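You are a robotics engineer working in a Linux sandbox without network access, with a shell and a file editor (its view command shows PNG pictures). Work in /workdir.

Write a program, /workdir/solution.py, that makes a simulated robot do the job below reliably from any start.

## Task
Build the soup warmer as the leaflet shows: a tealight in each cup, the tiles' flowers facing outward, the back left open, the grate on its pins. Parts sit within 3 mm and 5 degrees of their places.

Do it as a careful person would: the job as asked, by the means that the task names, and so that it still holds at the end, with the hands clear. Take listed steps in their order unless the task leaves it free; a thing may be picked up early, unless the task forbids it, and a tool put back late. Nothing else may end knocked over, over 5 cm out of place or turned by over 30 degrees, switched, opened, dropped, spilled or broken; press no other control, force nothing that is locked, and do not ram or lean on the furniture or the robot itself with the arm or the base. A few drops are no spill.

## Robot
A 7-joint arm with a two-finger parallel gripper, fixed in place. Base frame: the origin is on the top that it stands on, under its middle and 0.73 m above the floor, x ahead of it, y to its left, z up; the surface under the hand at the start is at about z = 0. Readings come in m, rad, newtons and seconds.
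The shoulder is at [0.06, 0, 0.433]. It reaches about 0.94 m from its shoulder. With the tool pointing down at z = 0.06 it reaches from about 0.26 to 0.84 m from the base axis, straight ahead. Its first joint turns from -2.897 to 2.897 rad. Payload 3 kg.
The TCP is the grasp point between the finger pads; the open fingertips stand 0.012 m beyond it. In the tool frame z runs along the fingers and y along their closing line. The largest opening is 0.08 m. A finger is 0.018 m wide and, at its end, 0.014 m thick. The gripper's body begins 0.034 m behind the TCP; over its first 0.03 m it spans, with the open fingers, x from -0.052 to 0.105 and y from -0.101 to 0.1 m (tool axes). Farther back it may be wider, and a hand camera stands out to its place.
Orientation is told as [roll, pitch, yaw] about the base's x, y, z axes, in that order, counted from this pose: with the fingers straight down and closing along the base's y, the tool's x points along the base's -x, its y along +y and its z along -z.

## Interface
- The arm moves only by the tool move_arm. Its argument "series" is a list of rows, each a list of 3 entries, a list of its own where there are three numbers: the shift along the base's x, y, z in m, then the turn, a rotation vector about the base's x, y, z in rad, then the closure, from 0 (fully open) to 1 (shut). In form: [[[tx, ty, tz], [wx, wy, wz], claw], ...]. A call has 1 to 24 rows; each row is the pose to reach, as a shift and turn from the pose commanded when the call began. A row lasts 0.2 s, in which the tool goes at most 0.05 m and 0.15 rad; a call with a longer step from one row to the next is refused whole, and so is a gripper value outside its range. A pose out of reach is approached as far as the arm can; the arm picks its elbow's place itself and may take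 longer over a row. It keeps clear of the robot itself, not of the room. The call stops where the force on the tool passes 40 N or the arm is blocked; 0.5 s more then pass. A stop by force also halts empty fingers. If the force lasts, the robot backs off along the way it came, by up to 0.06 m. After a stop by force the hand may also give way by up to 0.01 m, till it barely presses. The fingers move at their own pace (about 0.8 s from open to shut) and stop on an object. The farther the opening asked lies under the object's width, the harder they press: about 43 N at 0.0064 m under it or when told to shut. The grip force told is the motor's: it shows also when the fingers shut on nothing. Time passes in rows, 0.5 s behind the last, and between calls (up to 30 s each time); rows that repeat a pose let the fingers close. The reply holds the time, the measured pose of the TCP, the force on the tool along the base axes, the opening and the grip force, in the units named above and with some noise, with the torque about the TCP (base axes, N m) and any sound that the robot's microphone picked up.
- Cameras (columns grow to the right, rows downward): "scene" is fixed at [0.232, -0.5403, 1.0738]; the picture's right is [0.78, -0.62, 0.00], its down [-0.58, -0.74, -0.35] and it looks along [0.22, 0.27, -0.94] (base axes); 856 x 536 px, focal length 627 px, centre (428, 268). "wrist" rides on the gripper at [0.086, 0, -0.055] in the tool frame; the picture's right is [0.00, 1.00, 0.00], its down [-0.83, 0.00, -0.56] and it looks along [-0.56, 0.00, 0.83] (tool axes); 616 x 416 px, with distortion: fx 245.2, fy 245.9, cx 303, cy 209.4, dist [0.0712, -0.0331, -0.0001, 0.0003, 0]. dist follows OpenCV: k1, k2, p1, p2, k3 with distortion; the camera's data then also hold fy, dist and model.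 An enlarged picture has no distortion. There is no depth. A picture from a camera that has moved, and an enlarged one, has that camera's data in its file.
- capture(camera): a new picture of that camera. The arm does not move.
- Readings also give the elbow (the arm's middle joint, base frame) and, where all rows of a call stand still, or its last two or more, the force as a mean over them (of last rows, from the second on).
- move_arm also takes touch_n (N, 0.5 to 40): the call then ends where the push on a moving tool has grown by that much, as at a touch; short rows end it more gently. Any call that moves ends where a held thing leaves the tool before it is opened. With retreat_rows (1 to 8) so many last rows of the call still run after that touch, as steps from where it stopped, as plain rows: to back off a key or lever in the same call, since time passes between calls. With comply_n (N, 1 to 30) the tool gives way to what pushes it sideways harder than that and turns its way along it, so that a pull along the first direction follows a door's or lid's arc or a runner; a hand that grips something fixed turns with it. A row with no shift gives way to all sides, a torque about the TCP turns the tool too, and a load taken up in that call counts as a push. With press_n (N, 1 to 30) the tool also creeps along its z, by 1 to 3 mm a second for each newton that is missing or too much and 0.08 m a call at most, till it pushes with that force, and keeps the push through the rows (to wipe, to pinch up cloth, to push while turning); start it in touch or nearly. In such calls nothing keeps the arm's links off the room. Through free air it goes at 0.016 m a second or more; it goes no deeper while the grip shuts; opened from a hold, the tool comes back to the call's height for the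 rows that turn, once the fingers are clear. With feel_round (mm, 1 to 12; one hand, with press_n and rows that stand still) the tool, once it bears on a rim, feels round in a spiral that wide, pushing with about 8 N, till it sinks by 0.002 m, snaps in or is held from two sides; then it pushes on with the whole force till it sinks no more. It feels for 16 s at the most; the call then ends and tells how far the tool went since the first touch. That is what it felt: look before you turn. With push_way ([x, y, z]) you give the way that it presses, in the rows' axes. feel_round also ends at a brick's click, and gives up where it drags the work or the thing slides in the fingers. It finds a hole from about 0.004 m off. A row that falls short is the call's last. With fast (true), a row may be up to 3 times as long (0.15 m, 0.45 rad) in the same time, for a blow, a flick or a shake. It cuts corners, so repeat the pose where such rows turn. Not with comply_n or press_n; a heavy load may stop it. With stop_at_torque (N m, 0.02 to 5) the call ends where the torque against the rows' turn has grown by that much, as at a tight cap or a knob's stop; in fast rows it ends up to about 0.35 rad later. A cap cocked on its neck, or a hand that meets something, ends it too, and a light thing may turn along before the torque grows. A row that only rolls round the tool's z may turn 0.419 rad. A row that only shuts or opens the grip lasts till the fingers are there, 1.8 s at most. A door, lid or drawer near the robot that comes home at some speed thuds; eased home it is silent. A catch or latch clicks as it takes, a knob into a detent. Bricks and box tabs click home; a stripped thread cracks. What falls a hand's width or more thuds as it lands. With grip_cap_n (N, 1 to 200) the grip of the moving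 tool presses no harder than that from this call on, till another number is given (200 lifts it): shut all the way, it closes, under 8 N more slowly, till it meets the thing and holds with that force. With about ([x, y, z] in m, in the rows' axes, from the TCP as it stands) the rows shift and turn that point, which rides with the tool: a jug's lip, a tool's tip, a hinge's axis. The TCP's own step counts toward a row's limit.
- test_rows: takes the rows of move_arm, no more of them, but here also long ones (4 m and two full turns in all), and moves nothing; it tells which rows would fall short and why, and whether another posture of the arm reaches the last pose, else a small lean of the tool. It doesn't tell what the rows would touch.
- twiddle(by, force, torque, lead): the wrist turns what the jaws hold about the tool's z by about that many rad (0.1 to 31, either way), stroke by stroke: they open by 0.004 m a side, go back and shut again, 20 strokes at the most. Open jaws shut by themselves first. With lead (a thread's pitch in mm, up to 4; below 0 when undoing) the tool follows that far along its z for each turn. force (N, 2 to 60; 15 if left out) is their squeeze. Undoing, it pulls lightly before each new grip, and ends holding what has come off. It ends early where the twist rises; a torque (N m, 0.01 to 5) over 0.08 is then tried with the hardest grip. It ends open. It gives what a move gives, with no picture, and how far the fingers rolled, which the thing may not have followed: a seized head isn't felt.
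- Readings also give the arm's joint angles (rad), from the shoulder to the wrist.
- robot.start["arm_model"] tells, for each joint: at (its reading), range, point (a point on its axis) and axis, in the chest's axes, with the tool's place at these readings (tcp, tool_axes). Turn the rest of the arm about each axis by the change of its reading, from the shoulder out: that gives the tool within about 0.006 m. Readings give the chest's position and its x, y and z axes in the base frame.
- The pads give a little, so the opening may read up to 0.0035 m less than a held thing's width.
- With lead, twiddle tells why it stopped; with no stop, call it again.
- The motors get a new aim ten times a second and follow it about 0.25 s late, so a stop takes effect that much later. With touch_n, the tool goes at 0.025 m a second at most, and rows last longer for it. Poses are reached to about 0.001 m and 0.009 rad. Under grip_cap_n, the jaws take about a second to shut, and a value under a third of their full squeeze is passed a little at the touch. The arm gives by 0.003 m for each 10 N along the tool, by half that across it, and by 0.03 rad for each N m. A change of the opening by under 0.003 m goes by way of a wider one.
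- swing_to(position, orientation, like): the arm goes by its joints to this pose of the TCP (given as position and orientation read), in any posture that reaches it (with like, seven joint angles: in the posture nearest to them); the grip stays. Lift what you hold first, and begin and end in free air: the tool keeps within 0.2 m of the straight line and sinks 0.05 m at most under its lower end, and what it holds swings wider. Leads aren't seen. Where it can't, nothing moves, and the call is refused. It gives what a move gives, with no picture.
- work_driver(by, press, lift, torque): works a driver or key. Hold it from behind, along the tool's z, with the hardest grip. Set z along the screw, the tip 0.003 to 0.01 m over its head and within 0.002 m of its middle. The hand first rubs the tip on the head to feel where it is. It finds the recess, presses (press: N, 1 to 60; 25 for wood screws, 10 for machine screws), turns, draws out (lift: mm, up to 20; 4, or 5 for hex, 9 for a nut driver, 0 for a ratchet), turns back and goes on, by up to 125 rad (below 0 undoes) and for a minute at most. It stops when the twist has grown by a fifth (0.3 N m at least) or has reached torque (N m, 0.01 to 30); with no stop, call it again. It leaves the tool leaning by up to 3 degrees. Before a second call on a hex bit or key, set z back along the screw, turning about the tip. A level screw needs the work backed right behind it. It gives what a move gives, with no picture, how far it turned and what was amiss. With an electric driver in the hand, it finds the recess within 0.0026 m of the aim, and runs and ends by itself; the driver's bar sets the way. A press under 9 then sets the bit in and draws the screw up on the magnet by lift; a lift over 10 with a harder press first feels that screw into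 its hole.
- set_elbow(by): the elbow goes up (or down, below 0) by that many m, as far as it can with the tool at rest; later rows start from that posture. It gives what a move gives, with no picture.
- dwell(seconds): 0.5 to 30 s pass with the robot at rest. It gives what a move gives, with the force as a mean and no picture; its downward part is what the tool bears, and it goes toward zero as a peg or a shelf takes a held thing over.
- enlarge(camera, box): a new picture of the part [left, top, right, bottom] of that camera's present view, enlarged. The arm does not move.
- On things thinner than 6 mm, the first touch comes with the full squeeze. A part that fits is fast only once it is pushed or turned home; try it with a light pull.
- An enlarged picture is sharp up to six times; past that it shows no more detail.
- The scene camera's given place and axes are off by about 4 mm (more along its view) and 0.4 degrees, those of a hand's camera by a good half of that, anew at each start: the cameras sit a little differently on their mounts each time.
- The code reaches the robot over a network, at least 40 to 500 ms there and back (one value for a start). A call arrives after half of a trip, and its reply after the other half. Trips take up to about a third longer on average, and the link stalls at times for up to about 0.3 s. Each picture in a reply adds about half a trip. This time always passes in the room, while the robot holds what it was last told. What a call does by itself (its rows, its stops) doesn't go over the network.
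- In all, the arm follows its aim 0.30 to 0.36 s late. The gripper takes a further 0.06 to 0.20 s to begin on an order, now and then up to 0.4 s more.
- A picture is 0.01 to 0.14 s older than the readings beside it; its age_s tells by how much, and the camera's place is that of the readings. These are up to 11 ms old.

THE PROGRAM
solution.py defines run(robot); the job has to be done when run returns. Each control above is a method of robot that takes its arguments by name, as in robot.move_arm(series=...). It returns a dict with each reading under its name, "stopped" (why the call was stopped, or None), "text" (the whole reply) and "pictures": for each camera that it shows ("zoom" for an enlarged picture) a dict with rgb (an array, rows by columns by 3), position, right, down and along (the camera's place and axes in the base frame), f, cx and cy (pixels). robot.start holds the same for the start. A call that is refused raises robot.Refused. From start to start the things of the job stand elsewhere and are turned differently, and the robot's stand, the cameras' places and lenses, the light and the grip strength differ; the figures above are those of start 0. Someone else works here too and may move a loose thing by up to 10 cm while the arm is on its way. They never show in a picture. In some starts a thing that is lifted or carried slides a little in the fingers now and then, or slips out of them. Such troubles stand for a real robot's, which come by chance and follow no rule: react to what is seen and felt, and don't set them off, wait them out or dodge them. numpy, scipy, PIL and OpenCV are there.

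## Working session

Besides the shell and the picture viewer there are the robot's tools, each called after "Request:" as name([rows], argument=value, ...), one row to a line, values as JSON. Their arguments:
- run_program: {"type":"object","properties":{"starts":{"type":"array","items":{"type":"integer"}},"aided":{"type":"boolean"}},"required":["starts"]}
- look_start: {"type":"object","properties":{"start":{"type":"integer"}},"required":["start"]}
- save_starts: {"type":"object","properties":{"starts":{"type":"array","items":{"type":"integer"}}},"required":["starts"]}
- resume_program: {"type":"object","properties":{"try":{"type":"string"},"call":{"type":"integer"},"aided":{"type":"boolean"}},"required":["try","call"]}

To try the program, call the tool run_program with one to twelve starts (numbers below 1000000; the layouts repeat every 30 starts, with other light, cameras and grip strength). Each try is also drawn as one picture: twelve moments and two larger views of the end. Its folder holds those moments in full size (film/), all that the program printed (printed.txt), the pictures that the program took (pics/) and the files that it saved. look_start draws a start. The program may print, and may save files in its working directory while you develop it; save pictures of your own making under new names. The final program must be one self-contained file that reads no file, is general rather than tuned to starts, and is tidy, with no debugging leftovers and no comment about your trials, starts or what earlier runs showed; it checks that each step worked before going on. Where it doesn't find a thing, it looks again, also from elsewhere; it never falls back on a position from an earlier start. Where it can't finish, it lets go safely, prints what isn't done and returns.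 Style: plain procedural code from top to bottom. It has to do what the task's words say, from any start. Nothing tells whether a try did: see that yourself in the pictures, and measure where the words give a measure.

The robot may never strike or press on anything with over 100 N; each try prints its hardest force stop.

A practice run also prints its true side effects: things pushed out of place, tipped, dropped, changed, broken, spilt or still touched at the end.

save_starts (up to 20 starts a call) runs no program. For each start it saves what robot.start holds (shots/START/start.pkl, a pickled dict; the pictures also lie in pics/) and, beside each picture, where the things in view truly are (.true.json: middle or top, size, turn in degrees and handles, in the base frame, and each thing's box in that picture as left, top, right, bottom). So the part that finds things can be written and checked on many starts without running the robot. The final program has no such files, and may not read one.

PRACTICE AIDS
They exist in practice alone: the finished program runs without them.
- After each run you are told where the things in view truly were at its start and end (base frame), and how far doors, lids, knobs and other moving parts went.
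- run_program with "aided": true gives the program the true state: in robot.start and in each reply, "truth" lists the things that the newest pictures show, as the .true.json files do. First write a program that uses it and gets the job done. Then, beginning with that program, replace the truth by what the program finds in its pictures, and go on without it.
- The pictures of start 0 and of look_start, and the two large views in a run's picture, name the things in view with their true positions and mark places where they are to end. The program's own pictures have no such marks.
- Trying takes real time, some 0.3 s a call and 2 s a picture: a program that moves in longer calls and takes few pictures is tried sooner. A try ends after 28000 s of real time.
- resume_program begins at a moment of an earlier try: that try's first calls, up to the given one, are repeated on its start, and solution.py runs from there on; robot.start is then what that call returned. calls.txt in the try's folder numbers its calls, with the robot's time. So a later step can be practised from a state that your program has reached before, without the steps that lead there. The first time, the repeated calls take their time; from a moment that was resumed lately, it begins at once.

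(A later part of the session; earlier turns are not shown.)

```bash
cd /workdir && cat src/5_job.py
```

```text
# ---------------------------------------------------------------- finding things

SURVEY = [(1.5, 0.3, 0.45), (0.75, 0.3, 0.45), (0, 0.3, 0.45), (-0.8, 0.3, 0.4),
          (-0.6, 0.54, 0.2), (0, 0.54, 0.2), (0.6, 0.54, 0.2)]
LOOSE = ("grate", "post", "cup", "tile", "tealight")


def survey():
    """Pictures of the whole table from high up; each round takes them from other places."""
    shift, twist = [(0, 0), (-0.3, 0.9), (-0.15, -0.9)][world["surveys"] % 3]
    world["surveys"] += 1
    views = []
    for bearing, radius, pitch in SURVEY:
        place = world["arm"]["points"][0] + radius * frame(yaw=bearing + shift)[:3, 0]
        travel(frame((*place[:2], 0.42), bearing + shift + twist, 0.3 if twist else pitch))
        views.append(make_view(world["robot"].capture(camera="wrist")["pictures"]["wrist"]))
    return views


def look_around(place, bearing, slope=55 * DEG, distance=0.24):
    """Pictures of a place on the table from two sides."""
    target, views = np.array([place[0], place[1], 25 * MM]), []
    for turn in (-35, 35):
        if look_from(target, bearing + turn * DEG, slope, distance, views):
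            views.append(look())
    return views


def move_base(pose):
    for part in world["parts"]:
        if part["slot"] is not None:
            part["pose"] = pose @ inv(base()["pose"]) @ part["pose"]
    base()["pose"] = pose


def calibrate(overviews):
    """Measures the base from several sides, and with it how the camera sits on the hand."""
    views, middle = [], base()["pose"][:3, 3] + [0, 0, 11 * MM]
    for turn, slope, distance in ((0, 55, 0.26), (-80, 65, 0.2), (90, 75, 0.22), (170, 55, 0.24)):
        if look_from(middle, polar(base()["pose"])[0] + turn * DEG, slope * DEG, distance, views):
            views.append(look_closely(apply(base()["pose"], extent("base"))))
    if len(views) < 2:
        return False
    pose, sigma = base()["pose"], [0.01, 0.01, 0.02 * MM, 2e-4, 2e-4, 0.1] + [5 * MM] * 3 + [0.01] * 3
    for reach in (8 * MM, 2 * MM):
        pose, share = fit(base(), views + overviews, pose, sigma, reach)
    move_base(label_in_front(base(), views, pose))
    return share > 0.75


def check_base(view):
    """Keeps track of the base, and looks for it if it is not in its place. Tells whether it was."""
    pose, share = fit(base(), [view], base()["pose"], [MM, MM, 0.02 * MM, 2e-4, 2e-4, 0.01], 3 * MM)
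    if share < 0.6:
        near = base()["pose"][:3, 3]
        pose = locate(base(), look_around(near, polar(frame(near))[0], 68 * DEG, 0.33), near, 0.12)
    if pose is not None:
        move_base(pose)
    return share >= 0.6


def measure(part, views):
    """Refines the pose of a resting part. Tells whether it is still there."""
    pose, merit = fit_resting(part, views, part["pose"])
    if merit < 1.6:
        pose = locate(part, views, part["pose"][:2, 3], 25 * MM)
    if pose is not None:
        part["pose"] = pose
    return pose is not None


def find_missing(views):
    """Looks for missing parts in these pictures, then closely where one was last seen or may lie."""
    doubts = {kind: discover(kind, views) for kind in LOOSE}
    for kind in LOOSE:
        places = [(part["pose"][:2, 3], None) for part in world["lost"] if part["kind"] == kind]
        if kind == "tile":
            places += [(tile["pose"][:2, 3], heading(tile["pose"]) + 90 * DEG) for tile in loose(kind)[:2]]
        for place, bearing in (places + [(place, None) for place in doubts[kind]])[:4]:
            if missing(kind):
                closer = look_around(place, polar(frame((*place, 0)))[0] if bearing is None else bearing)
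                for part in loose(kind):
                    if np.linalg.norm(part["pose"][:2, 3] - place) < 0.1 and len(closer) > 1:
                        measure(part, closer)
                discover(kind, closer)
    world["lost"] = []


def get_bearings():
    """Maps the table, calibrates the camera and finds the parts. Tells whether the base was found."""
    while world["surveys"] < 3:
        views = survey()
        world.update(parts=[], tall=np.zeros_like(world["tall"]), mount=np.eye(4))
        learn_wood(views)
        map_mats(views)
        discover("base", views)
        map_tall_things(views)
        if parts_of("base") and calibrate(views):
            map_mats(views)
            map_holders(views)
            map_tall_things(views)
            find_missing([cover_tall_things(view) for view in views])
            return True
    return False


def take_stock(view):
    """Strikes off the loose parts whose places a picture shows bare, and adds those it shows anew."""
    for kind in LOOSE:
        for part in loose(kind):
            if colour_share(part, [view], part["pose"], ["wood", "blue"]) > 0.55:
                lose(part)
        discover(kind, [view])


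# ---------------------------------------------------------------- picking and placing

def choose(kind):
    """The next part of a kind, and how to take it. Fallen ones go first, while most seats are free."""
    upright = [tilt(part["pose"]) < 20 * DEG and apart(part["pose"], base()["pose"]) > 0.11 for part in loose(kind)]
    fallen = [part for part, stands in zip(loose(kind), upright) if not stands]
    others = [part for part, stands in zip(loose(kind), upright) if stands]
    ways = [(parts, planner) for parts in (fallen, others) for planner in (plan_building, plan_stopovers, plan_slides)]
    for parts, planner in ways + [(loose(kind), lambda part: plan_slides(part, anywhere=True))]:
        plans = [plan for part in parts for plan in planner(part)]
        if plans:
            return min(plans, key=lambda plan: plan["cost"])
    return None


def holding():
    return world["gap"] > 0.8 * WIDTH[world["held"]["kind"]] - MM


def lower_to(pose, stride, force, settle=0):
    """Lines the hand up over a pose and lowers it until it touches. Gives the height that is left."""
    follow([shifted(pose, z=world["hand"][2, 3] - pose[2, 3]), pose], stride, settle, touch_n=force)
    return world["hand"][2, 3] - pose[2, 3]


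def sight(plan, gap):
    """Looks at a part from above and again from close by. Tells whether it can be taken as planned."""
    part, kind = plan["part"], plan["part"]["kind"]
    planned, views = part["pose"], []
    ask_gap(max(gap, 30 * MM))
    for clearance in (80 * MM, 24 * MM):
        hover = part["pose"] @ plan["grip"]
        hover[2, 3] = planned[2, 3] + height_under(kind, planned) + clearance
        if not (follow([hover], touch_n=6) if views else travel(hover)):
            part["failures"] += 1
            return False
        views.append(look_closely(apply(part["pose"], extent(kind, 6 * MM))) if views else look())
        if len(views) == 1:
            take_stock(views[0])
        if not any(other is part for other in world["parts"]):
            return False
        if not measure(part, views):
            lose(part)
            return False
        if apart(part["pose"], planned) > 8 * MM or askew(part["pose"], planned) > 10 * DEG:
            return False
        if not np.isfinite(crowding(height_map(part), (part["pose"] @ plan["grip"])[None], gap)[0]):
            return False
        ask_gap(gap)
    return not take_seat(part)


def pick_up(plan):
    """Goes to a part and grips it. Tells whether the fingers hold it."""
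    part = plan["part"]
    if not sight(plan, plan["width"] + PLAY):
        return False
    part["failures"] += 1
    if lower_to(part["pose"] @ plan["grip"], 4 * MM, 6, settle=1) > 2.5 * MM:
        follow([shifted(world["hand"], z=40 * MM)])
        lose(part)
        return False
    hold = inv(plan["grip"])
    hold[[0, 2], 3] = (inv(world["hand"]) @ part["pose"])[[0, 2], 3]
    ask_gap(0)
    follow([world["hand"]])
    world.update(held=part, hold=hold)
    if not holding() or world["gap"] > plan["width"] + 2 * MM:
        let_go()
        lose(part)
    return world["held"] is not None


def slide(plan):
    """Presses the closed fingertips lightly on a part and draws it to where it can be gripped."""
    part = plan["part"]
    if sight(plan, 0):
        part["failures"] += 1
        lower_to(shifted(part["pose"] @ plan["grip"], z=-12 * MM), 2 * MM, 3)
        start = world["hand"]
        follow([shifted(start, *plan["slide"])], 4 * MM, press_n=5, push_way=[0, 0, -1])
        part["pose"] = shifted(part["pose"], *(world["hand"] - start)[:2, 3])
        follow([shifted(world["hand"], z=z * MM) for z in (5, 80)])
        lose(part)


def let_go():
    """Opens the fingers and lifts them clear."""
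    ask_gap(max(world["gap"], WIDTH[world["held"]["kind"]]) + PLAY)
    world["held"] = None
    follow([shifted(world["hand"], z=z * MM) for z in (0, 0, 0, 5, 15, 30, 70)], 25 * MM)


def measure_hold():
    """Measures how the part sits in the fingers, where it may have slid. Tells whether it was seen."""
    part = world["held"]
    around = apply(part["pose"], extent(part["kind"], 4 * MM))
    view = look_closely(np.vstack([around, around - [0, 0, 14 * MM]]))
    hand, sigma = view["hand"], [1.5 * MM, 0.3 * MM, 1.5 * MM, 0.4 * DEG, 2 * DEG, 0.4 * DEG]
    down = unit(hand[2, :3] * [-1, 0, -1])
    best, best_share = fit(part, [view], hand @ world["hold"], sigma, 2.5 * MM, hand)
    for turn in (0, -8, 8, -18, 18):
        for slide in (0, 4, 8, 12, 16, 21, -4, -9) if best_share < 0.8 else ():
            start = hand @ frame(down * slide * MM, pitch=turn * DEG) @ world["hold"]
            pose, share = fit(part, [view], start, sigma, 2.5 * MM, hand)
            if share > best_share + 0.02:
                best, best_share = pose, share
    if best_share > 0.5:
        world["hold"], part["pose"] = inv(hand) @ best, best
    return best_share > 0.5


def best_place(targets):
    """For the part as it is held: the easiest of its poses on these targets, or None."""
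    part = world["held"]
    ends = [pose for target in targets for pose in alike(part["kind"], target)]
    hands, costs = hand_options(part, ends, [inv(world["hold"])], world["gap"] + PLAY, DROP[part["kind"]] + MM)
    costs = costs[0] + [30 * np.linalg.norm((hand - world["hand"])[:2, 3]) + 4 * askew(hand, world["hand"])
                        for hand in hands[0]]
    return ends[costs.argmin()] if np.isfinite(costs.min()) else None


def insert(target):
    """Lowers the held part into its seat, feeling for the way if it catches. Tells whether it is in."""
    kind = world["held"]["kind"]
    depth, slack = DEPTH[kind], SLACK[kind]
    planned = target @ inv(world["hold"])
    ready = shifted(planned, z=depth + (12 if kind == "tile" else 4) * MM)
    if lower_to(ready, 5 * MM, 6, settle=2) > 2 * MM or not holding() or not measure_hold():
        return False
    place = target @ inv(world["hold"])
    if apart(place, planned) > 2.5 * MM:
        return False
    beyond = max(2 * MM, slack / 4)
    if lower_to(shifted(place, z=-beyond), 2 * MM, 12) - beyond > slack and holding():
        note(world["robot"].move_arm(series=rows_to([world["hand"]] * 12), press_n=12, feel_round=3,
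                                     push_way=[0, 0, -1]))
    return holding() and world["hand"][2, 3] - place[2, 3] < slack


def check_seat(part, seat):
    """Looks whether a part that was let go sits in its place; if not, it counts as loose again."""
    view = look_closely(apply(seat, extent(part["kind"], 8 * MM)))
    part["pose"], share = fit(part, [view], seat, [MM, MM, MM, 2 * DEG, 2 * DEG, 2 * DEG], 3 * MM)
    if share < 0.65 or not take_seat(part):
        part["pose"] = seat
        if measure(part, look_around(seat[:3, 3], polar(seat)[0], 60 * DEG, 0.22)):
            take_seat(part)
        else:
            lose(part)


def put_in(plan):
    """Carries the held part to its seat, lines it up by sight, lowers it and lets it go."""
    part, kind = plan["part"], plan["part"]["kind"]
    rise = DEPTH[kind] + 40 * MM
    above = shifted(plan["place"], z=rise)
    for _ in range(6):
        if apart(above, world["hand"]) > 2 * MM or askew(above, world["hand"]) > 2 * DEG:
            travel(above)
        if not holding():
            return
        in_place = check_base(look())
        target = best_place(seats(kind).values()) if holding() and measure_hold() else None
        if target is None:
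            return
        above = shifted(target @ inv(world["hold"]), z=rise)
        if in_place and np.linalg.norm((above - world["hand"])[:2, 3]) < 10 * MM and askew(above, world["hand"]) < 8 * DEG:
            if insert(target):
                let_go()
                return check_seat(part, target)
            follow([shifted(world["hand"], z=above[2, 3] - world["hand"][2, 3])], 15 * MM)


def set_down(spots):
    """Sets the held part down on the open table."""
    part = world["held"]
    for _ in range(2):
        target = best_place(spots)
        travel(shifted((spots[0] if target is None else target) @ inv(world["hold"]), z=30 * MM))
        if not holding():
            return
        hold = world["hold"]
        if not measure_hold() or apart(hold, world["hold"]) + 0.05 * askew(hold, world["hold"]) < 2 * MM:
            break
    lower_to(shifted(world["hand"], z=-45 * MM), 2 * MM, 4)
    if holding():
        let_go()
        part["pose"][2, 3] = height_under(part["kind"], part["pose"])


def build():
    """Puts in one part after the other, as long as there is one to be found and a way to take it."""
    for _ in range(48):
        kind = next((kind for kind in SLOTS if seats(kind)), None)
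        if kind is None:
            return
        if world["lost"]:
            find_missing([])
            continue
        unseen = any(missing(kind) for kind in LOOSE) and world["surveys"] < 2
        plan = None if unseen else choose(kind)
        if plan is None:
            if world["surveys"] >= 4:
                return
            find_missing([cover_tall_things(view) for view in survey()])
        elif "slide" in plan:
            slide(plan)
        elif pick_up(plan):
            if "spots" not in plan:
                put_in(plan)
            if world["held"] and holding():
                set_down(plan.get("spots") or free_spots(plan["part"]))
            if world["held"]:
                lose(world["held"])
                let_go()


def run(robot):
    empty = np.zeros(MAP_POINTS.shape[:2], np.float32)
    world.update(robot=robot, parts=[], lost=[], held=None, hold=None, claw=0.0, mount=np.eye(4), surveys=0,
                 chance=np.random.default_rng(0),
                 ground=empty, holders=empty, tall=empty + 0.3)
    note(robot.start)
    learn_arm(robot.start)
    learn_lens(robot.start["pictures"]["wrist"])
    if not get_bearings():
        print("Nothing is done: the base was not found.")
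        return
    build()
    follow([shifted(world["hand"], z=0.1)])
    for kind in SLOTS:
        if seats(kind):
            print(f"Not done: {len(seats(kind))} of {len(SLOTS[kind])} {kind}s are not in place.")
```

```bash
cd /workdir && cat src/2_vision.py
```

```text
# ---------------------------------------------------------------- pictures

def given_camera(picture):
    pose = np.eye(4)
    pose[:3] = np.array([picture[key] for key in ("right", "down", "along", "position")]).T
    pose[:3, :3] = Rotation.from_matrix(pose[:3, :3]).as_matrix()
    return pose


def learn_lens(picture):
    world["lens"] = dict(f=picture["f"], centre=np.array([picture["cx"], picture["cy"]]),
                         size=np.array(picture["rgb"].shape[1::-1]),
                         hand_in_camera=inv(given_camera(picture)) @ world["hand"])


def make_view(picture):
    """A picture without distortion, with its camera's pose and the pixels that show the table."""
    rgb, f, centre = picture["rgb"], picture["f"], np.array([picture["cx"], picture["cy"]]) - 0.5
    covered = np.zeros(rgb.shape[:2], np.uint8)
    if "dist" in picture:
        lens = np.array([[f, 0, centre[0]], [0, picture["fy"], centre[1]], [0, 0, 1]])
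        plain = np.array([[f, 0, centre[0]], [0, f, centre[1]], [0, 0, 1]])
        maps = cv2.initUndistortRectifyMap(lens, np.array(picture["dist"], float), None, plain,
                                           rgb.shape[1::-1], cv2.CV_32FC1)
        rgb = cv2.remap(rgb, *maps, cv2.INTER_CUBIC, borderMode=cv2.BORDER_REPLICATE)
        covered = cv2.remap(covered, *maps, cv2.INTER_NEAREST, borderValue=1)
    given = given_camera(picture)
    lab = cv2.cvtColor(rgb.astype(np.float32) / 255, cv2.COLOR_RGB2Lab)
    logs = np.log(cv2.GaussianBlur(rgb.astype(np.float32), (0, 0), 0.7) + 6)
    view = dict(given=given, f=f, centre=centre, size=np.array(rgb.shape[1::-1]), gap=world["gap"],
                hand=given @ world["lens"]["hand_in_camera"], lab=cv2.GaussianBlur(lab, (0, 0), 0.8),
                tones=np.dstack([-np.diff(logs, axis=2), logs.mean(2)]))
    for solid in ROBOT:
        paint_solid(covered, view, np.eye(4), solid)
    view["inside"] = cv2.dilate(covered, np.ones((5, 5), np.uint8)) == 0
    for solid in finger_solids(view["gap"]) + HAND[:2]:
        paint_solid(covered, view, view["hand"], solid)
    if world["held"]:
        for solid in KINDS[world["held"]["kind"]]["solids"]:
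            paint_solid(covered, view, world["held"]["pose"], solid)
    view["open"] = cv2.dilate(covered, np.ones((7, 7), np.uint8)) == 0
    return view


def camera_of(view):
    return view["given"] @ world["mount"]


def project(view, points, camera=None):
    camera = camera_of(view) if camera is None else camera
    local = (np.asarray(points) - camera[:3, 3]) @ camera[:3, :3]
    return view["centre"] + view["f"] * local[..., :2] / np.maximum(local[..., 2:], MM)


def pixels_per_metre(view, point):
    camera = camera_of(view)
    return view["f"] / max((point - camera[:3, 3]) @ camera[:3, 2], MM)


def paint(image, points, value):
    hull = cv2.convexHull(np.round(np.clip(points, -1e4, 1e4) * 16).astype(np.int32))
    cv2.fillConvexPoly(image, hull, value, cv2.LINE_8, 4)


def paint_solid(image, view, pose, solid):
    """Paints what a solid covers in a picture; what lies behind the camera is cut off."""
    camera, points = camera_of(view), apply(pose, corners(solid))
    depth = (points - camera[:3, 3]) @ camera[:3, 2] - 20 * MM
    front, back = depth > 0, depth <= 0
    if front.any():
        share = depth[front, None] / (depth[front, None] - depth[back])
        cuts = points[front, None] + share[..., None] * (points[back] - points[front, None])
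        paint(image, project(view, np.vstack([points[front], cuts.reshape(-1, 3)])), 1)


def sample(image, pixels):
    """The image's values at these pixels (rows by columns by 2), 0 outside it."""
    pixels = np.clip(pixels, -1e4, 1e4).astype(np.float32)
    return cv2.remap(image.astype(np.float32, copy=False), pixels, None, cv2.INTER_LINEAR)


def shows(view, colour):
    """Where a picture shows a colour. Colours are told by how they differ from the table's."""
    if "colours" not in view:
        red, yellow, light = np.moveaxis(view["tones"] - world["wood"], 2, 0)
        view["colours"] = colours = dict(
            wood=(np.abs(red) < 0.06) & (np.abs(yellow) < 0.11),
            blue=(red < -0.225) & (yellow < -0.25) & (light > -1.2),
            slate=(np.abs(red + 0.18) < 0.045) & (np.abs(yellow + 0.33) < 0.07) & (light > -1.1),
            white=(np.abs(red + 0.12) < 0.055) & (np.abs(yellow + 0.21) < 0.07) & (light > -0.4),
            black=(light < -0.95) & (yellow < -0.12) & (red < 0.05),
            copper=(red - 0.45 * yellow > 0.13) & (yellow > -0.15) & (red > 0.1),
            gold=(yellow - 1.6 * red > 0.22) & (yellow > -0.1),
            pink=(red > 0.08) & (yellow < -0.25),
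            glaze=(red > -0.17) & (np.abs(yellow + 0.24) < 0.08) & (light > -0.7),
            beige=(np.abs(red + 0.045) < 0.04) & (np.abs(yellow + 0.115) < 0.045))
        colours["foreign"] = ~colours["wood"] & ~colours["blue"]
    return view["colours"][colour] & view["open"]


# ---------------------------------------------------------------- the map of the table

CELL = 2 * MM
MAP_CORNER = np.array([-0.25, -0.85])
MAP_POINTS = MAP_CORNER + CELL * np.dstack(np.meshgrid(np.arange(700), np.arange(850)))


def cells(points):
    return (np.asarray(points)[..., :2] - MAP_CORNER) / CELL


def lookup(grid, points):
    index = np.rint(cells(points)).astype(int)
    return grid[np.clip(index[..., 1], 0, grid.shape[0] - 1), np.clip(index[..., 0], 0, grid.shape[1] - 1)]


def disc(radius):
    size = 2 * round(radius / CELL) + 1
    return cv2.getStructuringElement(cv2.MORPH_ELLIPSE, (size, size))


def map_to_picture(view, height):
    """The homography from the cells of the map, at a height, to a picture's pixels."""
    lens = np.array([[view["f"], 0, view["centre"][0]], [0, view["f"], view["centre"][1]], [0, 0, 1]])
    plane = np.array([[CELL, 0, MAP_CORNER[0]], [0, CELL, MAP_CORNER[1]], [0, 0, height], [0, 0, 1]])
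    return lens @ inv(camera_of(view))[:3] @ plane


def votes(views, masks, height):
    """For each cell of the map at a height: how many pictures mark it, and how many see it."""
    total = 0
    for view, mask in zip(views, masks):
        total += cv2.warpPerspective(np.dstack([mask, view["open"]]).astype(np.float32),
                                     map_to_picture(view, height), MAP_POINTS.shape[1::-1],
                                     flags=cv2.INTER_LINEAR | cv2.WARP_INVERSE_MAP)
    return total[..., 0], total[..., 1]


def cover_tall_things(view):
    """Leaves out of a picture what may be the leaflet with its drawings, or lies off the table."""
    for height in np.arange(-10 * MM, min(0.28, camera_of(view)[2, 3] - 20 * MM), 30 * MM):
        view["open"] &= cv2.warpPerspective(world["tall"], map_to_picture(view, height), tuple(view["size"]),
                                            borderValue=1) < 0.1
    return view


def learn_wood(views):
    """The table's colour: the commonest warm one within the arm's reach."""
    ahead = MAP_POINTS[::5, ::5]
    ahead = ahead[(ahead[..., 0] > 0.2) & (np.linalg.norm(ahead, axis=2) < 0.8)]
    ahead = np.c_[ahead, np.zeros(len(ahead))][None]
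    tones = np.vstack([sample(view["tones"], project(view, ahead))[sample(view["open"], project(view, ahead)) == 1]
                       for view in views])
    warmth = tones[:, 0] + tones[:, 1]
    wood = np.median(tones[warmth > np.percentile(warmth, 70)], axis=0)
    for _ in range(4):
        wood = np.median(tones[np.abs(tones[:, :2] - wood[:2]).max(1) < 0.05], axis=0)
    world["wood"] = wood


def most(views, colours, height, radius):
    """The cells where most pictures show one of these colours, but for specks under a radius."""
    masks = [np.any([shows(view, colour) for colour in colours], axis=0) for view in views]
    marked, seen = votes(views, masks, height)
    return cv2.morphologyEx((marked > 0.5 * seen + 0.1).astype(np.uint8), cv2.MORPH_OPEN, disc(radius))


def outlines(grid):
    return sorted(cv2.findContours(grid, cv2.RETR_EXTERNAL, cv2.CHAIN_APPROX_SIMPLE)[0], key=cv2.contourArea)[::-1]


def map_mats(views):
    blue, mats = most(views, ["blue"], 8 * MM, 2 * MM), np.zeros(MAP_POINTS.shape[:2], np.uint8)
    near_blue = cv2.dilate(blue, disc(30 * MM)) & most(views, ["blue", "black"], 8 * MM, 0)
    joined = cv2.morphologyEx(blue | near_blue, cv2.MORPH_OPEN, disc(6 * MM))
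    for outline in outlines(cv2.morphologyEx(joined, cv2.MORPH_CLOSE, disc(8 * MM)))[:2]:
        if cv2.contourArea(cv2.convexHull(outline)) * CELL ** 2 > 0.02:
            paint(mats, cv2.boxPoints(cv2.minAreaRect(outline)), 1)
    world["ground"] = mats * np.float32(8 * MM)


def map_holders(views):
    """The low wooden holders on the mats."""
    wood = most(views, ["wood"], 19 * MM, 0) & cv2.erode((world["ground"] > 0).astype(np.uint8), disc(8 * MM))
    world["holders"] = cv2.dilate(wood, disc(2 * MM)) * np.float32(21 * MM)


def map_tall_things(views):
    """All that lies off the table, and whatever large thing stands on it, is kept clear of."""
    table = most(views, ["wood"], 0, 12 * MM) | (world["ground"] > 0)
    for part in parts_of("base"):
        paint(table, cells(apply(part["pose"], 1.3 * corners(BASE[0]))), 1)
    paint(table, cells(1.15 * corners(PLINTH)), 1)
    top = np.zeros_like(table)
    paint(top, outlines(cv2.morphologyEx(table, cv2.MORPH_CLOSE, disc(10 * MM)))[0][:, 0], 1)
    other = (1 - top) | ((1 - table) & most(views, ["foreign"], 0, 0))
    tall = cv2.morphologyEx(cv2.morphologyEx(other, cv2.MORPH_CLOSE, disc(4 * MM)), cv2.MORPH_OPEN, disc(50 * MM))
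    world["tall"] = (cv2.dilate(tall, disc(22 * MM)) & other) * np.float32(0.28)


# ---------------------------------------------------------------- fitting a part to pictures

def hidden(points, eye, pose, solids):
    """Which points have one of these solids between them and the eye."""
    back = inv(pose)
    points, eye = apply(back, points), apply(back, eye)
    ray = eye - points + 1e-9
    covered = np.zeros(len(points), bool)
    for middle, half, is_round in solids:
        start = points - middle
        low, high = (-half - start) / ray, (half - start) / ray
        near, far = np.minimum(low, high).max(1), np.maximum(low, high).min(1)
        if is_round:
            a, b = (ray[:, :2] ** 2).sum(1), (ray[:, :2] * start[:, :2]).sum(1)
            root = np.sqrt(np.maximum(b * b - a * ((start[:, :2] ** 2).sum(1) - half[0] ** 2), 0))
            near, far = np.maximum(near, (-b - root) / a), np.minimum(far, (root - b) / a)
        covered |= (near < far) & (far > 0) & (near < 1)
    return covered


def visible_edges(part, pose, view):
    """The edge samples that a picture should show: points and tangents, and which are outlines."""
    model, eye = KINDS[part["kind"]], camera_of(view)[:3, 3]
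    edges = posed_edges(pose, model["edges"])
    points, tangents, first, second, bevel = np.split(edges, [3, 6, 9, 12], axis=1)
    sight = unit(eye - points)
    facing = np.c_[(first * sight).sum(1), (second * sight).sum(1)]
    flat = (first * second).sum(1) > 0.5
    sheer = (facing.min(1) < 0.03) | flat
    across = unit(np.cross(tangents, sight))
    across *= np.sign((across * (first + second)).sum(1))[:, None]
    shown = points + bevel * (np.where(sheer[:, None], across, unit(first + second)) - first - second)
    behind = points + across * 2 / pixels_per_metre(view, pose[:3, 3]) - 0.2 * sight
    outline = flat | sheer & ~hidden(behind, eye, pose, model["solids"])
    pixels = project(view, shown)
    keep = (facing.max(1) > np.where(flat, 0.3, 0.02)) & (np.abs((tangents * sight).sum(1)) < 0.95)
    keep &= ((pixels > 6) & (pixels < view["size"] - 7)).all(1)
    keep &= sample(view["inside"], pixels[None])[0] > 0.99
    if part["kind"] in ("base", "grate"):
        keep &= outline
    probe = points + 0.4 * MM * (first + second)
    keep &= ~hidden(probe, eye, pose, model["solids"])
    keep &= ~hidden(probe + 0.5 * MM * sight, eye, view["hand"], finger_solids(view["gap"] + MM) + [PALM])
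    for other in world["parts"]:
        if other is not part and apart(other["pose"], pose) < 0.2:
            keep &= ~hidden(probe, eye, other["pose"], KINDS[other["kind"]]["solids"])
    back = inv(pose)
    return apply(back, shown[keep]), tangents[keep] @ back[:3, :3].T, outline[keep]


def match_edges(view, points, tangents, reach):
    """For each sample the clearest edge within reach across it: its pixel, normal and strength."""
    pixels = project(view, points)
    along = unit(project(view, points + 0.1 * MM * tangents) - pixels)
    normal = along[:, ::-1] * [-1, 1]
    steps = np.arange(-np.ceil(reach) - 1, np.ceil(reach) + 1.1, 0.5)
    line = pixels[:, None] + steps[:, None] * normal[:, None]
    profile = sum(sample(view["lab"], line + k * along[:, None]) for k in (-1.5, 0, 1.5)) / 3
    slope = np.linalg.norm((profile[:, 2:] - profile[:, :-2]) * [1, 1.6, 1.6], axis=2)
    before, here, after = slope[:, :-2], slope[:, 1:-1], slope[:, 2:]
    peaks = np.where((here >= before) & (here >= after), here, 0)
    best = np.argmax(peaks * np.exp(-(steps[2:-2] / reach) ** 2), axis=1)
    before, here, after, strength = (a[np.arange(len(best)), best] for a in (before, here, after, peaks))
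    offset = steps[2:-2][best] + 0.25 * np.clip((before - after) / (before - 2 * here + after - 1e-9), -1, 1)
    return pixels + offset[:, None] * normal, normal, strength


def fit(part, views, pose, sigma, reach=3 * MM, pivot=None):
    """Moves a pose until the part's edges meet those in the pictures.

    sigma tells how far it may be off, along and about the axes of pivot; with six more entries the
    camera's mount is fitted too. Gives the pose and the share of its outline that is seen there.
    """
    pivot = frame(pose[:3, 3]) if pivot is None else pivot
    local, mount, sigma = inv(pivot) @ pose, world["mount"], np.array(sigma)
    step, share = np.zeros(len(sigma)), 0.0

    def current(step):
        return pivot @ nudge(step) @ local, mount @ nudge(step[6:]) if len(step) > 6 else mount

    def misses(step):
        pose, seat = current(step)
        return np.concatenate([((project(view, apply(pose, points), view["given"] @ seat) - pixels) * normal).sum(1)
                               for view, points, pixels, normal, *_ in matches])

    for stage, shrink in enumerate((1, 1, 0.6, 0.35, 0.2, 0.1, 0.1)):
        pose, world["mount"] = current(step)
        if stage in (0, 2, 5):
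            edges = [visible_edges(part, pose, view) for view in views]
        matches = []
        for view, (points, tangents, outline) in zip(views, edges):
            if len(points):
                scale = pixels_per_metre(view, pose[:3, 3])
                span = max(2.0, shrink * reach * scale, 0.5 * MM * scale)
                pixels, normal, strength = match_edges(view, apply(pose, points), tangents @ pose[:3, :3].T, span)
                worth = 40 / max(len(points), 50) / (0.7 ** 2 + (0.2 * MM * scale) ** 2)
                trust = worth * np.clip(strength / 3 - 0.2, 0, 1) * np.where(outline, 1, 0.3)
                matches.append((view, points, pixels, normal, strength, outline, trust,
                                np.full(len(points), span)))
        if not matches:
            break
        strength, outline, trust, span = map(np.concatenate, list(zip(*matches))[4:])
        miss = misses(step)
        slopes = np.array([misses(step + 1e-5 * axis) - miss for axis in np.eye(len(step))]).T / 1e-5
        change = np.zeros(len(step))
        for _ in range(5):
            weight = trust / (1 + ((miss + slopes @ change) / (0.25 * span)) ** 2)
            normal_matrix = slopes.T @ (weight[:, None] * slopes) + np.diag(sigma ** -2.0)
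            change = -np.linalg.solve(normal_matrix, slopes.T @ (weight * miss) + step / sigma ** 2)
        step = step + change
        good = (np.abs(miss + slopes @ change) < 0.5 * span) & (strength > 1.5)
        share = good[outline].sum() / max(outline.sum(), 25)
    pose, world["mount"] = current(step)
    return pose, share


def views_of(views, place, radius):
    """The pictures that show something of the surroundings of a place."""
    around = place + radius * np.vstack([ring(8), ring(8) / 2])[None]
    return [view for view in views if sample(view["open"], project(view, around)).mean() > 0.2]


def colour_maps(part, views, place, colours=None):
    """For each picture and each colour of a part: where it shows near a place, and where it could."""
    kind, maps = part["kind"], []
    for view in views:
        eye, covered = camera_of(view)[:3, 3], np.zeros(view["open"].shape, np.uint8)
        for other in world["parts"]:
            nearer = np.linalg.norm(other["pose"][:3, 3] - eye) < np.linalg.norm(place - eye)
            if other is not part and (other["kind"] == kind or nearer and other["kind"] in ("post", "tile")):
                paint(covered, project(view, apply(other["pose"], extent(other["kind"]))), 1)
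        clear = view["open"] & (covered == 0)
        blur = np.clip(1.2 * MM * pixels_per_metre(view, place), 0.5, 12)
        for colour, samples in KINDS[kind]["skin"].items():
            shown = np.any([shows(view, name) for name in colours or [colour]], axis=0) & clear
            layers = cv2.GaussianBlur(np.dstack([shown, clear]).astype(np.float32), (0, 0), blur)
            maps.append((view, np.linalg.norm(place - eye), samples.astype(np.float32), layers))
    return maps


def coverage(maps, poses):
    """For each pose, the areas of the part's skin that show its colour, are in sight, and face a camera."""
    areas = np.zeros((3, len(poses)))
    for view, distance, samples, layers in maps:
        local = (inv(camera_of(view)) @ poses)[:, :3].astype(np.float32)
        points = local[:, :, :3] @ samples[:, :3].T + local[:, :, 3:]
        pixels = points[:, :2] * (view["f"] / np.maximum(points[:, 2:], MM))
        found = sample(layers, pixels.transpose(0, 2, 1) + view["centre"].astype(np.float32))
        away = local[:, None, :, 3] / np.linalg.norm(local[:, None, :, 3], axis=2, keepdims=True) ** 3
        facing = np.maximum(-(away @ local[:, :, :3])[:, 0] @ samples[:, 3:].T, 0) * distance ** 2
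        areas += [(facing * found[..., 0]).sum(1), (facing * found[..., 1]).sum(1), facing.sum(1)]
    return areas


def agreement(maps, poses):
    shown, in_sight, _ = coverage(maps, poses)
    return 2 * shown - in_sight


def colour_share(part, views, pose, colours=None):
    """The share of a part's place in the pictures that shows its colour, or nan if out of sight."""
    shown, in_sight, facing = coverage(colour_maps(part, views, pose[:3, 3], colours), pose[None])[:, 0]
    return shown / in_sight if in_sight * len(views) > 0.4 * facing else np.nan


def search(kind, maps, poses, spread):
    """Of these poses and others that stray from the best by less and less, the one that agrees best."""
    for shrink in 0.75 ** np.arange(12 if spread[3] else 6):
        poses[:, 2, 3] = np.maximum(poses[:, 2, 3], height_under(kind, poses) - MM)
        best = poses[np.argsort(-agreement(maps, poses))[:40 if spread[3] else 12]]
        poses = np.repeat(best, 20, axis=0)
        steps = world["chance"].normal(size=(len(poses), 6)) * spread * shrink
        poses[:, :3, :3] = nudge(steps)[:, :3, :3] @ poses[:, :3, :3]
        poses[:, :3, 3] += steps[:, :3]
        poses[::20] = best
    return best[0]


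def scattered(kind, turns, near, radius, count):
    """Poses with these turns, strewn about a place and set down on the table, a mat or the base."""
    poses = np.array(turns)[world["chance"].integers(len(turns), size=count)]
    offsets = unit(world["chance"].normal(size=(count, 2))) * np.sqrt(world["chance"].random((count, 1)))
    poses[:, :2, 3] = near[:2] + radius * offsets
    ground = lookup(world["ground"], poses[:, :3, 3])
    for part in parts_of("base") if kind != "base" else ():
        ground[within(BASE, apply(inv(part["pose"]), poses[:, :3, 3]) * [1, 1, 0])] = 22 * MM
    poses[:, 2, 3] = ground + height_under(kind, poses) + (8 * MM * (ground > 0) if kind == "grate" else 0)
    return poses


def usual_turns(kind):
    turns = [frame(yaw=yaw * DEG) for yaw in range(0, 360 // KINDS[kind]["alike"], 3)]
    if kind == "post":
        turns += [frame(yaw=yaw * DEG, pitch=90 * DEG) for yaw in range(0, 360, 3)]
    return turns[:1] if kind in ROUND else turns


def is_level(kind, pose):
    return askew(levelled(kind, pose), pose) < 3.5 * DEG


def fit_resting(part, views, pose, reach=3 * MM):
    """Fits a part that rests on something. Gives its pose and how well edges and colours agree."""
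    kind = part["kind"]
    if is_level(kind, pose):
        pose, lean = levelled(kind, pose), 0.05 * DEG if kind == "base" else 0.5 * DEG
    else:
        lean = 3 * DEG
    rise = 0.05 * MM if kind == "base" else 2 * MM if len(views) > 1 else 0.7 * MM
    pose, share = fit(part, views, pose, [reach, reach, rise, lean, lean, 5 * DEG], reach)
    return pose, share + np.nan_to_num(colour_share(part, views, pose))


def locate(part, views, near, radius):
    """Finds a part near a place, be it standing, lying or leaning. Gives its pose, or None."""
    kind, place = part["kind"], np.array([near[0], near[1], 20 * MM])
    close = 1 < len(views) < 5
    views = views_of(views, place, radius)
    maps, turns = colour_maps(part, views, place), usual_turns(kind)
    starts = scattered(kind, turns, near, radius, min(300 * len(turns), 3000))
    if "pose" in part:
        starts[::2] = part["pose"]
    stray = [4 * MM, 4 * MM, 2 * MM * (len(views) > 1), 0, 0, 4 * DEG]
    guesses = [search(kind, maps, starts, stray)]
    if kind == "base":
        pose = label_in_front(part, views, fit_resting(part, views, guesses[0], 8 * MM)[0])
        pose, merit = fit_resting(part, views, pose)
        return pose if merit > 0.9 else None
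    guesses += [pose for pose in seats(kind).values() if np.linalg.norm(pose[:2, 3] - near[:2]) < radius]
    results = [fit_resting(part, views, pose) for guess in guesses for pose in ends_swapped(kind, guess)]
    if max(merit for _, merit in results) < 1.7 and close:
        turns = nudge(np.c_[np.zeros((3000, 3)), Rotation.random(3000, world["chance"]).as_rotvec()])
        starts = np.vstack([scattered(kind, turns, near, radius, 9000), guesses[0][None]])
        starts[1::3, 2, 3] += 60 * MM * world["chance"].random(3000)
        guess = search(kind, maps, starts, [5 * MM] * 3 + [12 * DEG] * 3)
        results += [(pose, merit - 0.05) for pose, merit in
                    (fit_resting(part, views, pose) for pose in ends_swapped(kind, guess))]
    pose, merit = max(results, key=lambda result: result[1])
    return pose if merit > 1.25 else None


def ends_swapped(kind, pose):
    """A pose, and for a fallen post also the one that points the other way."""
    return [pose, pose @ frame(pitch=np.pi)] if kind == "post" and tilt(pose) > 0.5 else [pose]


def label_in_front(part, views, pose):
    """The base's pose, turned by right angles so that its front is where the label shows."""
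    label = np.array([[[x, LABEL[1] + y, LABEL[2]] for x in range(-24, 25, 4)] for y in (-3, 0, 3)]) * MM
    poses = alike("base", pose)
    scores = [sum(sample(shows(view, "gold"), project(view, apply(pose, label))).sum() for view in views)
              - askew(pose, part.get("pose", pose)) for pose in poses]
    return poses[np.argmax(scores)]


# ---------------------------------------------------------------- the list of parts

# The colours that give a part away: at what height and how widely they show (mm), how much they
# count, and how much of them may show on other things.
CLUES = dict(slate=(22, 36, 1, 0), black=(24, 36, 1, 0), gold=(15, 12, 1, 0), white=(21, 10, 1, 0),
             copper=(15, 6, 1, 0), pink=(28, 6, 3, 0), beige=(12, 12, 1, 0.4))


def parts_of(kind):
    return [part for part in world["parts"] if part["kind"] == kind]


def loose(kind):
    return [part for part in parts_of(kind) if part["slot"] is None and part is not world["held"]]


def missing(kind):
    return KINDS[kind]["count"] - len(parts_of(kind))


def base():
    return parts_of("base")[0]


def seats(kind):
    """The poses of the places that are still free for a kind, by their numbers."""
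    taken = [part["slot"] for part in parts_of(kind)]
    return {slot: base()["pose"] @ pose for slot, pose in enumerate(SLOTS[kind]) if slot not in taken}


def take_seat(part):
    """Counts a part as built in if it was measured in a free place. Tells whether it was."""
    for slot, seat in seats(part["kind"]).items():
        skew = min(askew(part["pose"], pose) for pose in alike(part["kind"], seat))
        if apart(part["pose"], seat) < 2.5 * MM and (tilt(part["pose"]) if part["kind"] in ROUND else skew) < 4.5 * DEG:
            part.update(slot=slot, pose=seat)
    return part["slot"] is not None


def lose(part):
    """Strikes a part off the list, and notes where to look for it."""
    world["parts"] = [other for other in world["parts"] if other is not part]
    world["lost"].append(part)


def unexplained(kind, colour, views):
    """A map of how likely a part of this kind, other than the known ones, shows a colour in each cell."""
    masks = []
    for view in views:
        known = np.zeros(view["open"].shape, np.uint8)
        for part in world["parts"]:
            if part["kind"] in (kind, "tile", "grate"):
                for solid in KINDS[part["kind"]]["solids"]:
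                    paint_solid(known, view, part["pose"], solid)
            elif part["kind"] == "base" and kind == "cup":
                paint_solid(known, view, part["pose"], box((-42, 42), (-84, -70), (-11, 11)))
        masks.append(shows(view, colour) & (cv2.dilate(known, np.ones((5, 5), np.uint8)) == 0))
    height, blur, gain, floor = CLUES[colour]
    marked, seen = votes(views, masks, height * MM)
    likely = marked / (seen + 0.3) * (cv2.dilate(world["tall"], disc(14 * MM)) == 0)
    if colour == "beige":
        likely *= world["holders"] == 0
    likely[(MAP_POINTS[..., 0] < -0.05) | (np.linalg.norm(MAP_POINTS, axis=2) > 0.98)] = 0
    paint(likely, cells(corners(PLINTH) * [0.9, 1.12, 1]), 0)
    return gain * (cv2.GaussianBlur(likely, (0, 0), blur * MM / CELL) - floor)


def discover(kind, views):
    """Adds the missing parts of a kind that the pictures show. Gives the places that stay in doubt."""
    size, doubts = 14 * MM if kind == "tile" else max(KINDS[kind]["half"][0], 18) * MM, []
    likely, tried = None, np.zeros(MAP_POINTS.shape[:2], np.uint8)
    while views and missing(kind) and len(doubts) < 4:
        if likely is None:
            likely = np.max([unexplained(kind, colour, views) for colour in KINDS[kind]["skin"] if colour in CLUES], 0)
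        likely *= 1 - tried
        if likely.max() < 0.15:
            break
        near = MAP_POINTS[np.unravel_index(likely.argmax(), likely.shape)]
        paint(tried, cells(near + 1.6 * size * ring(12)[:, :2]), 1)
        part = dict(kind=kind, slot=None, failures=max([0] + [lost["failures"] for lost in world["lost"]]))
        part["pose"] = locate(part, views, near, max(size, 36 * MM))
        if part["pose"] is None or any(apart(part["pose"], other["pose"]) < 15 * MM for other in parts_of(kind)):
            doubts.append(near)
        else:
            world["parts"].append(part)
            likely = None
            if kind != "base":
                take_seat(part)
    return doubts
```

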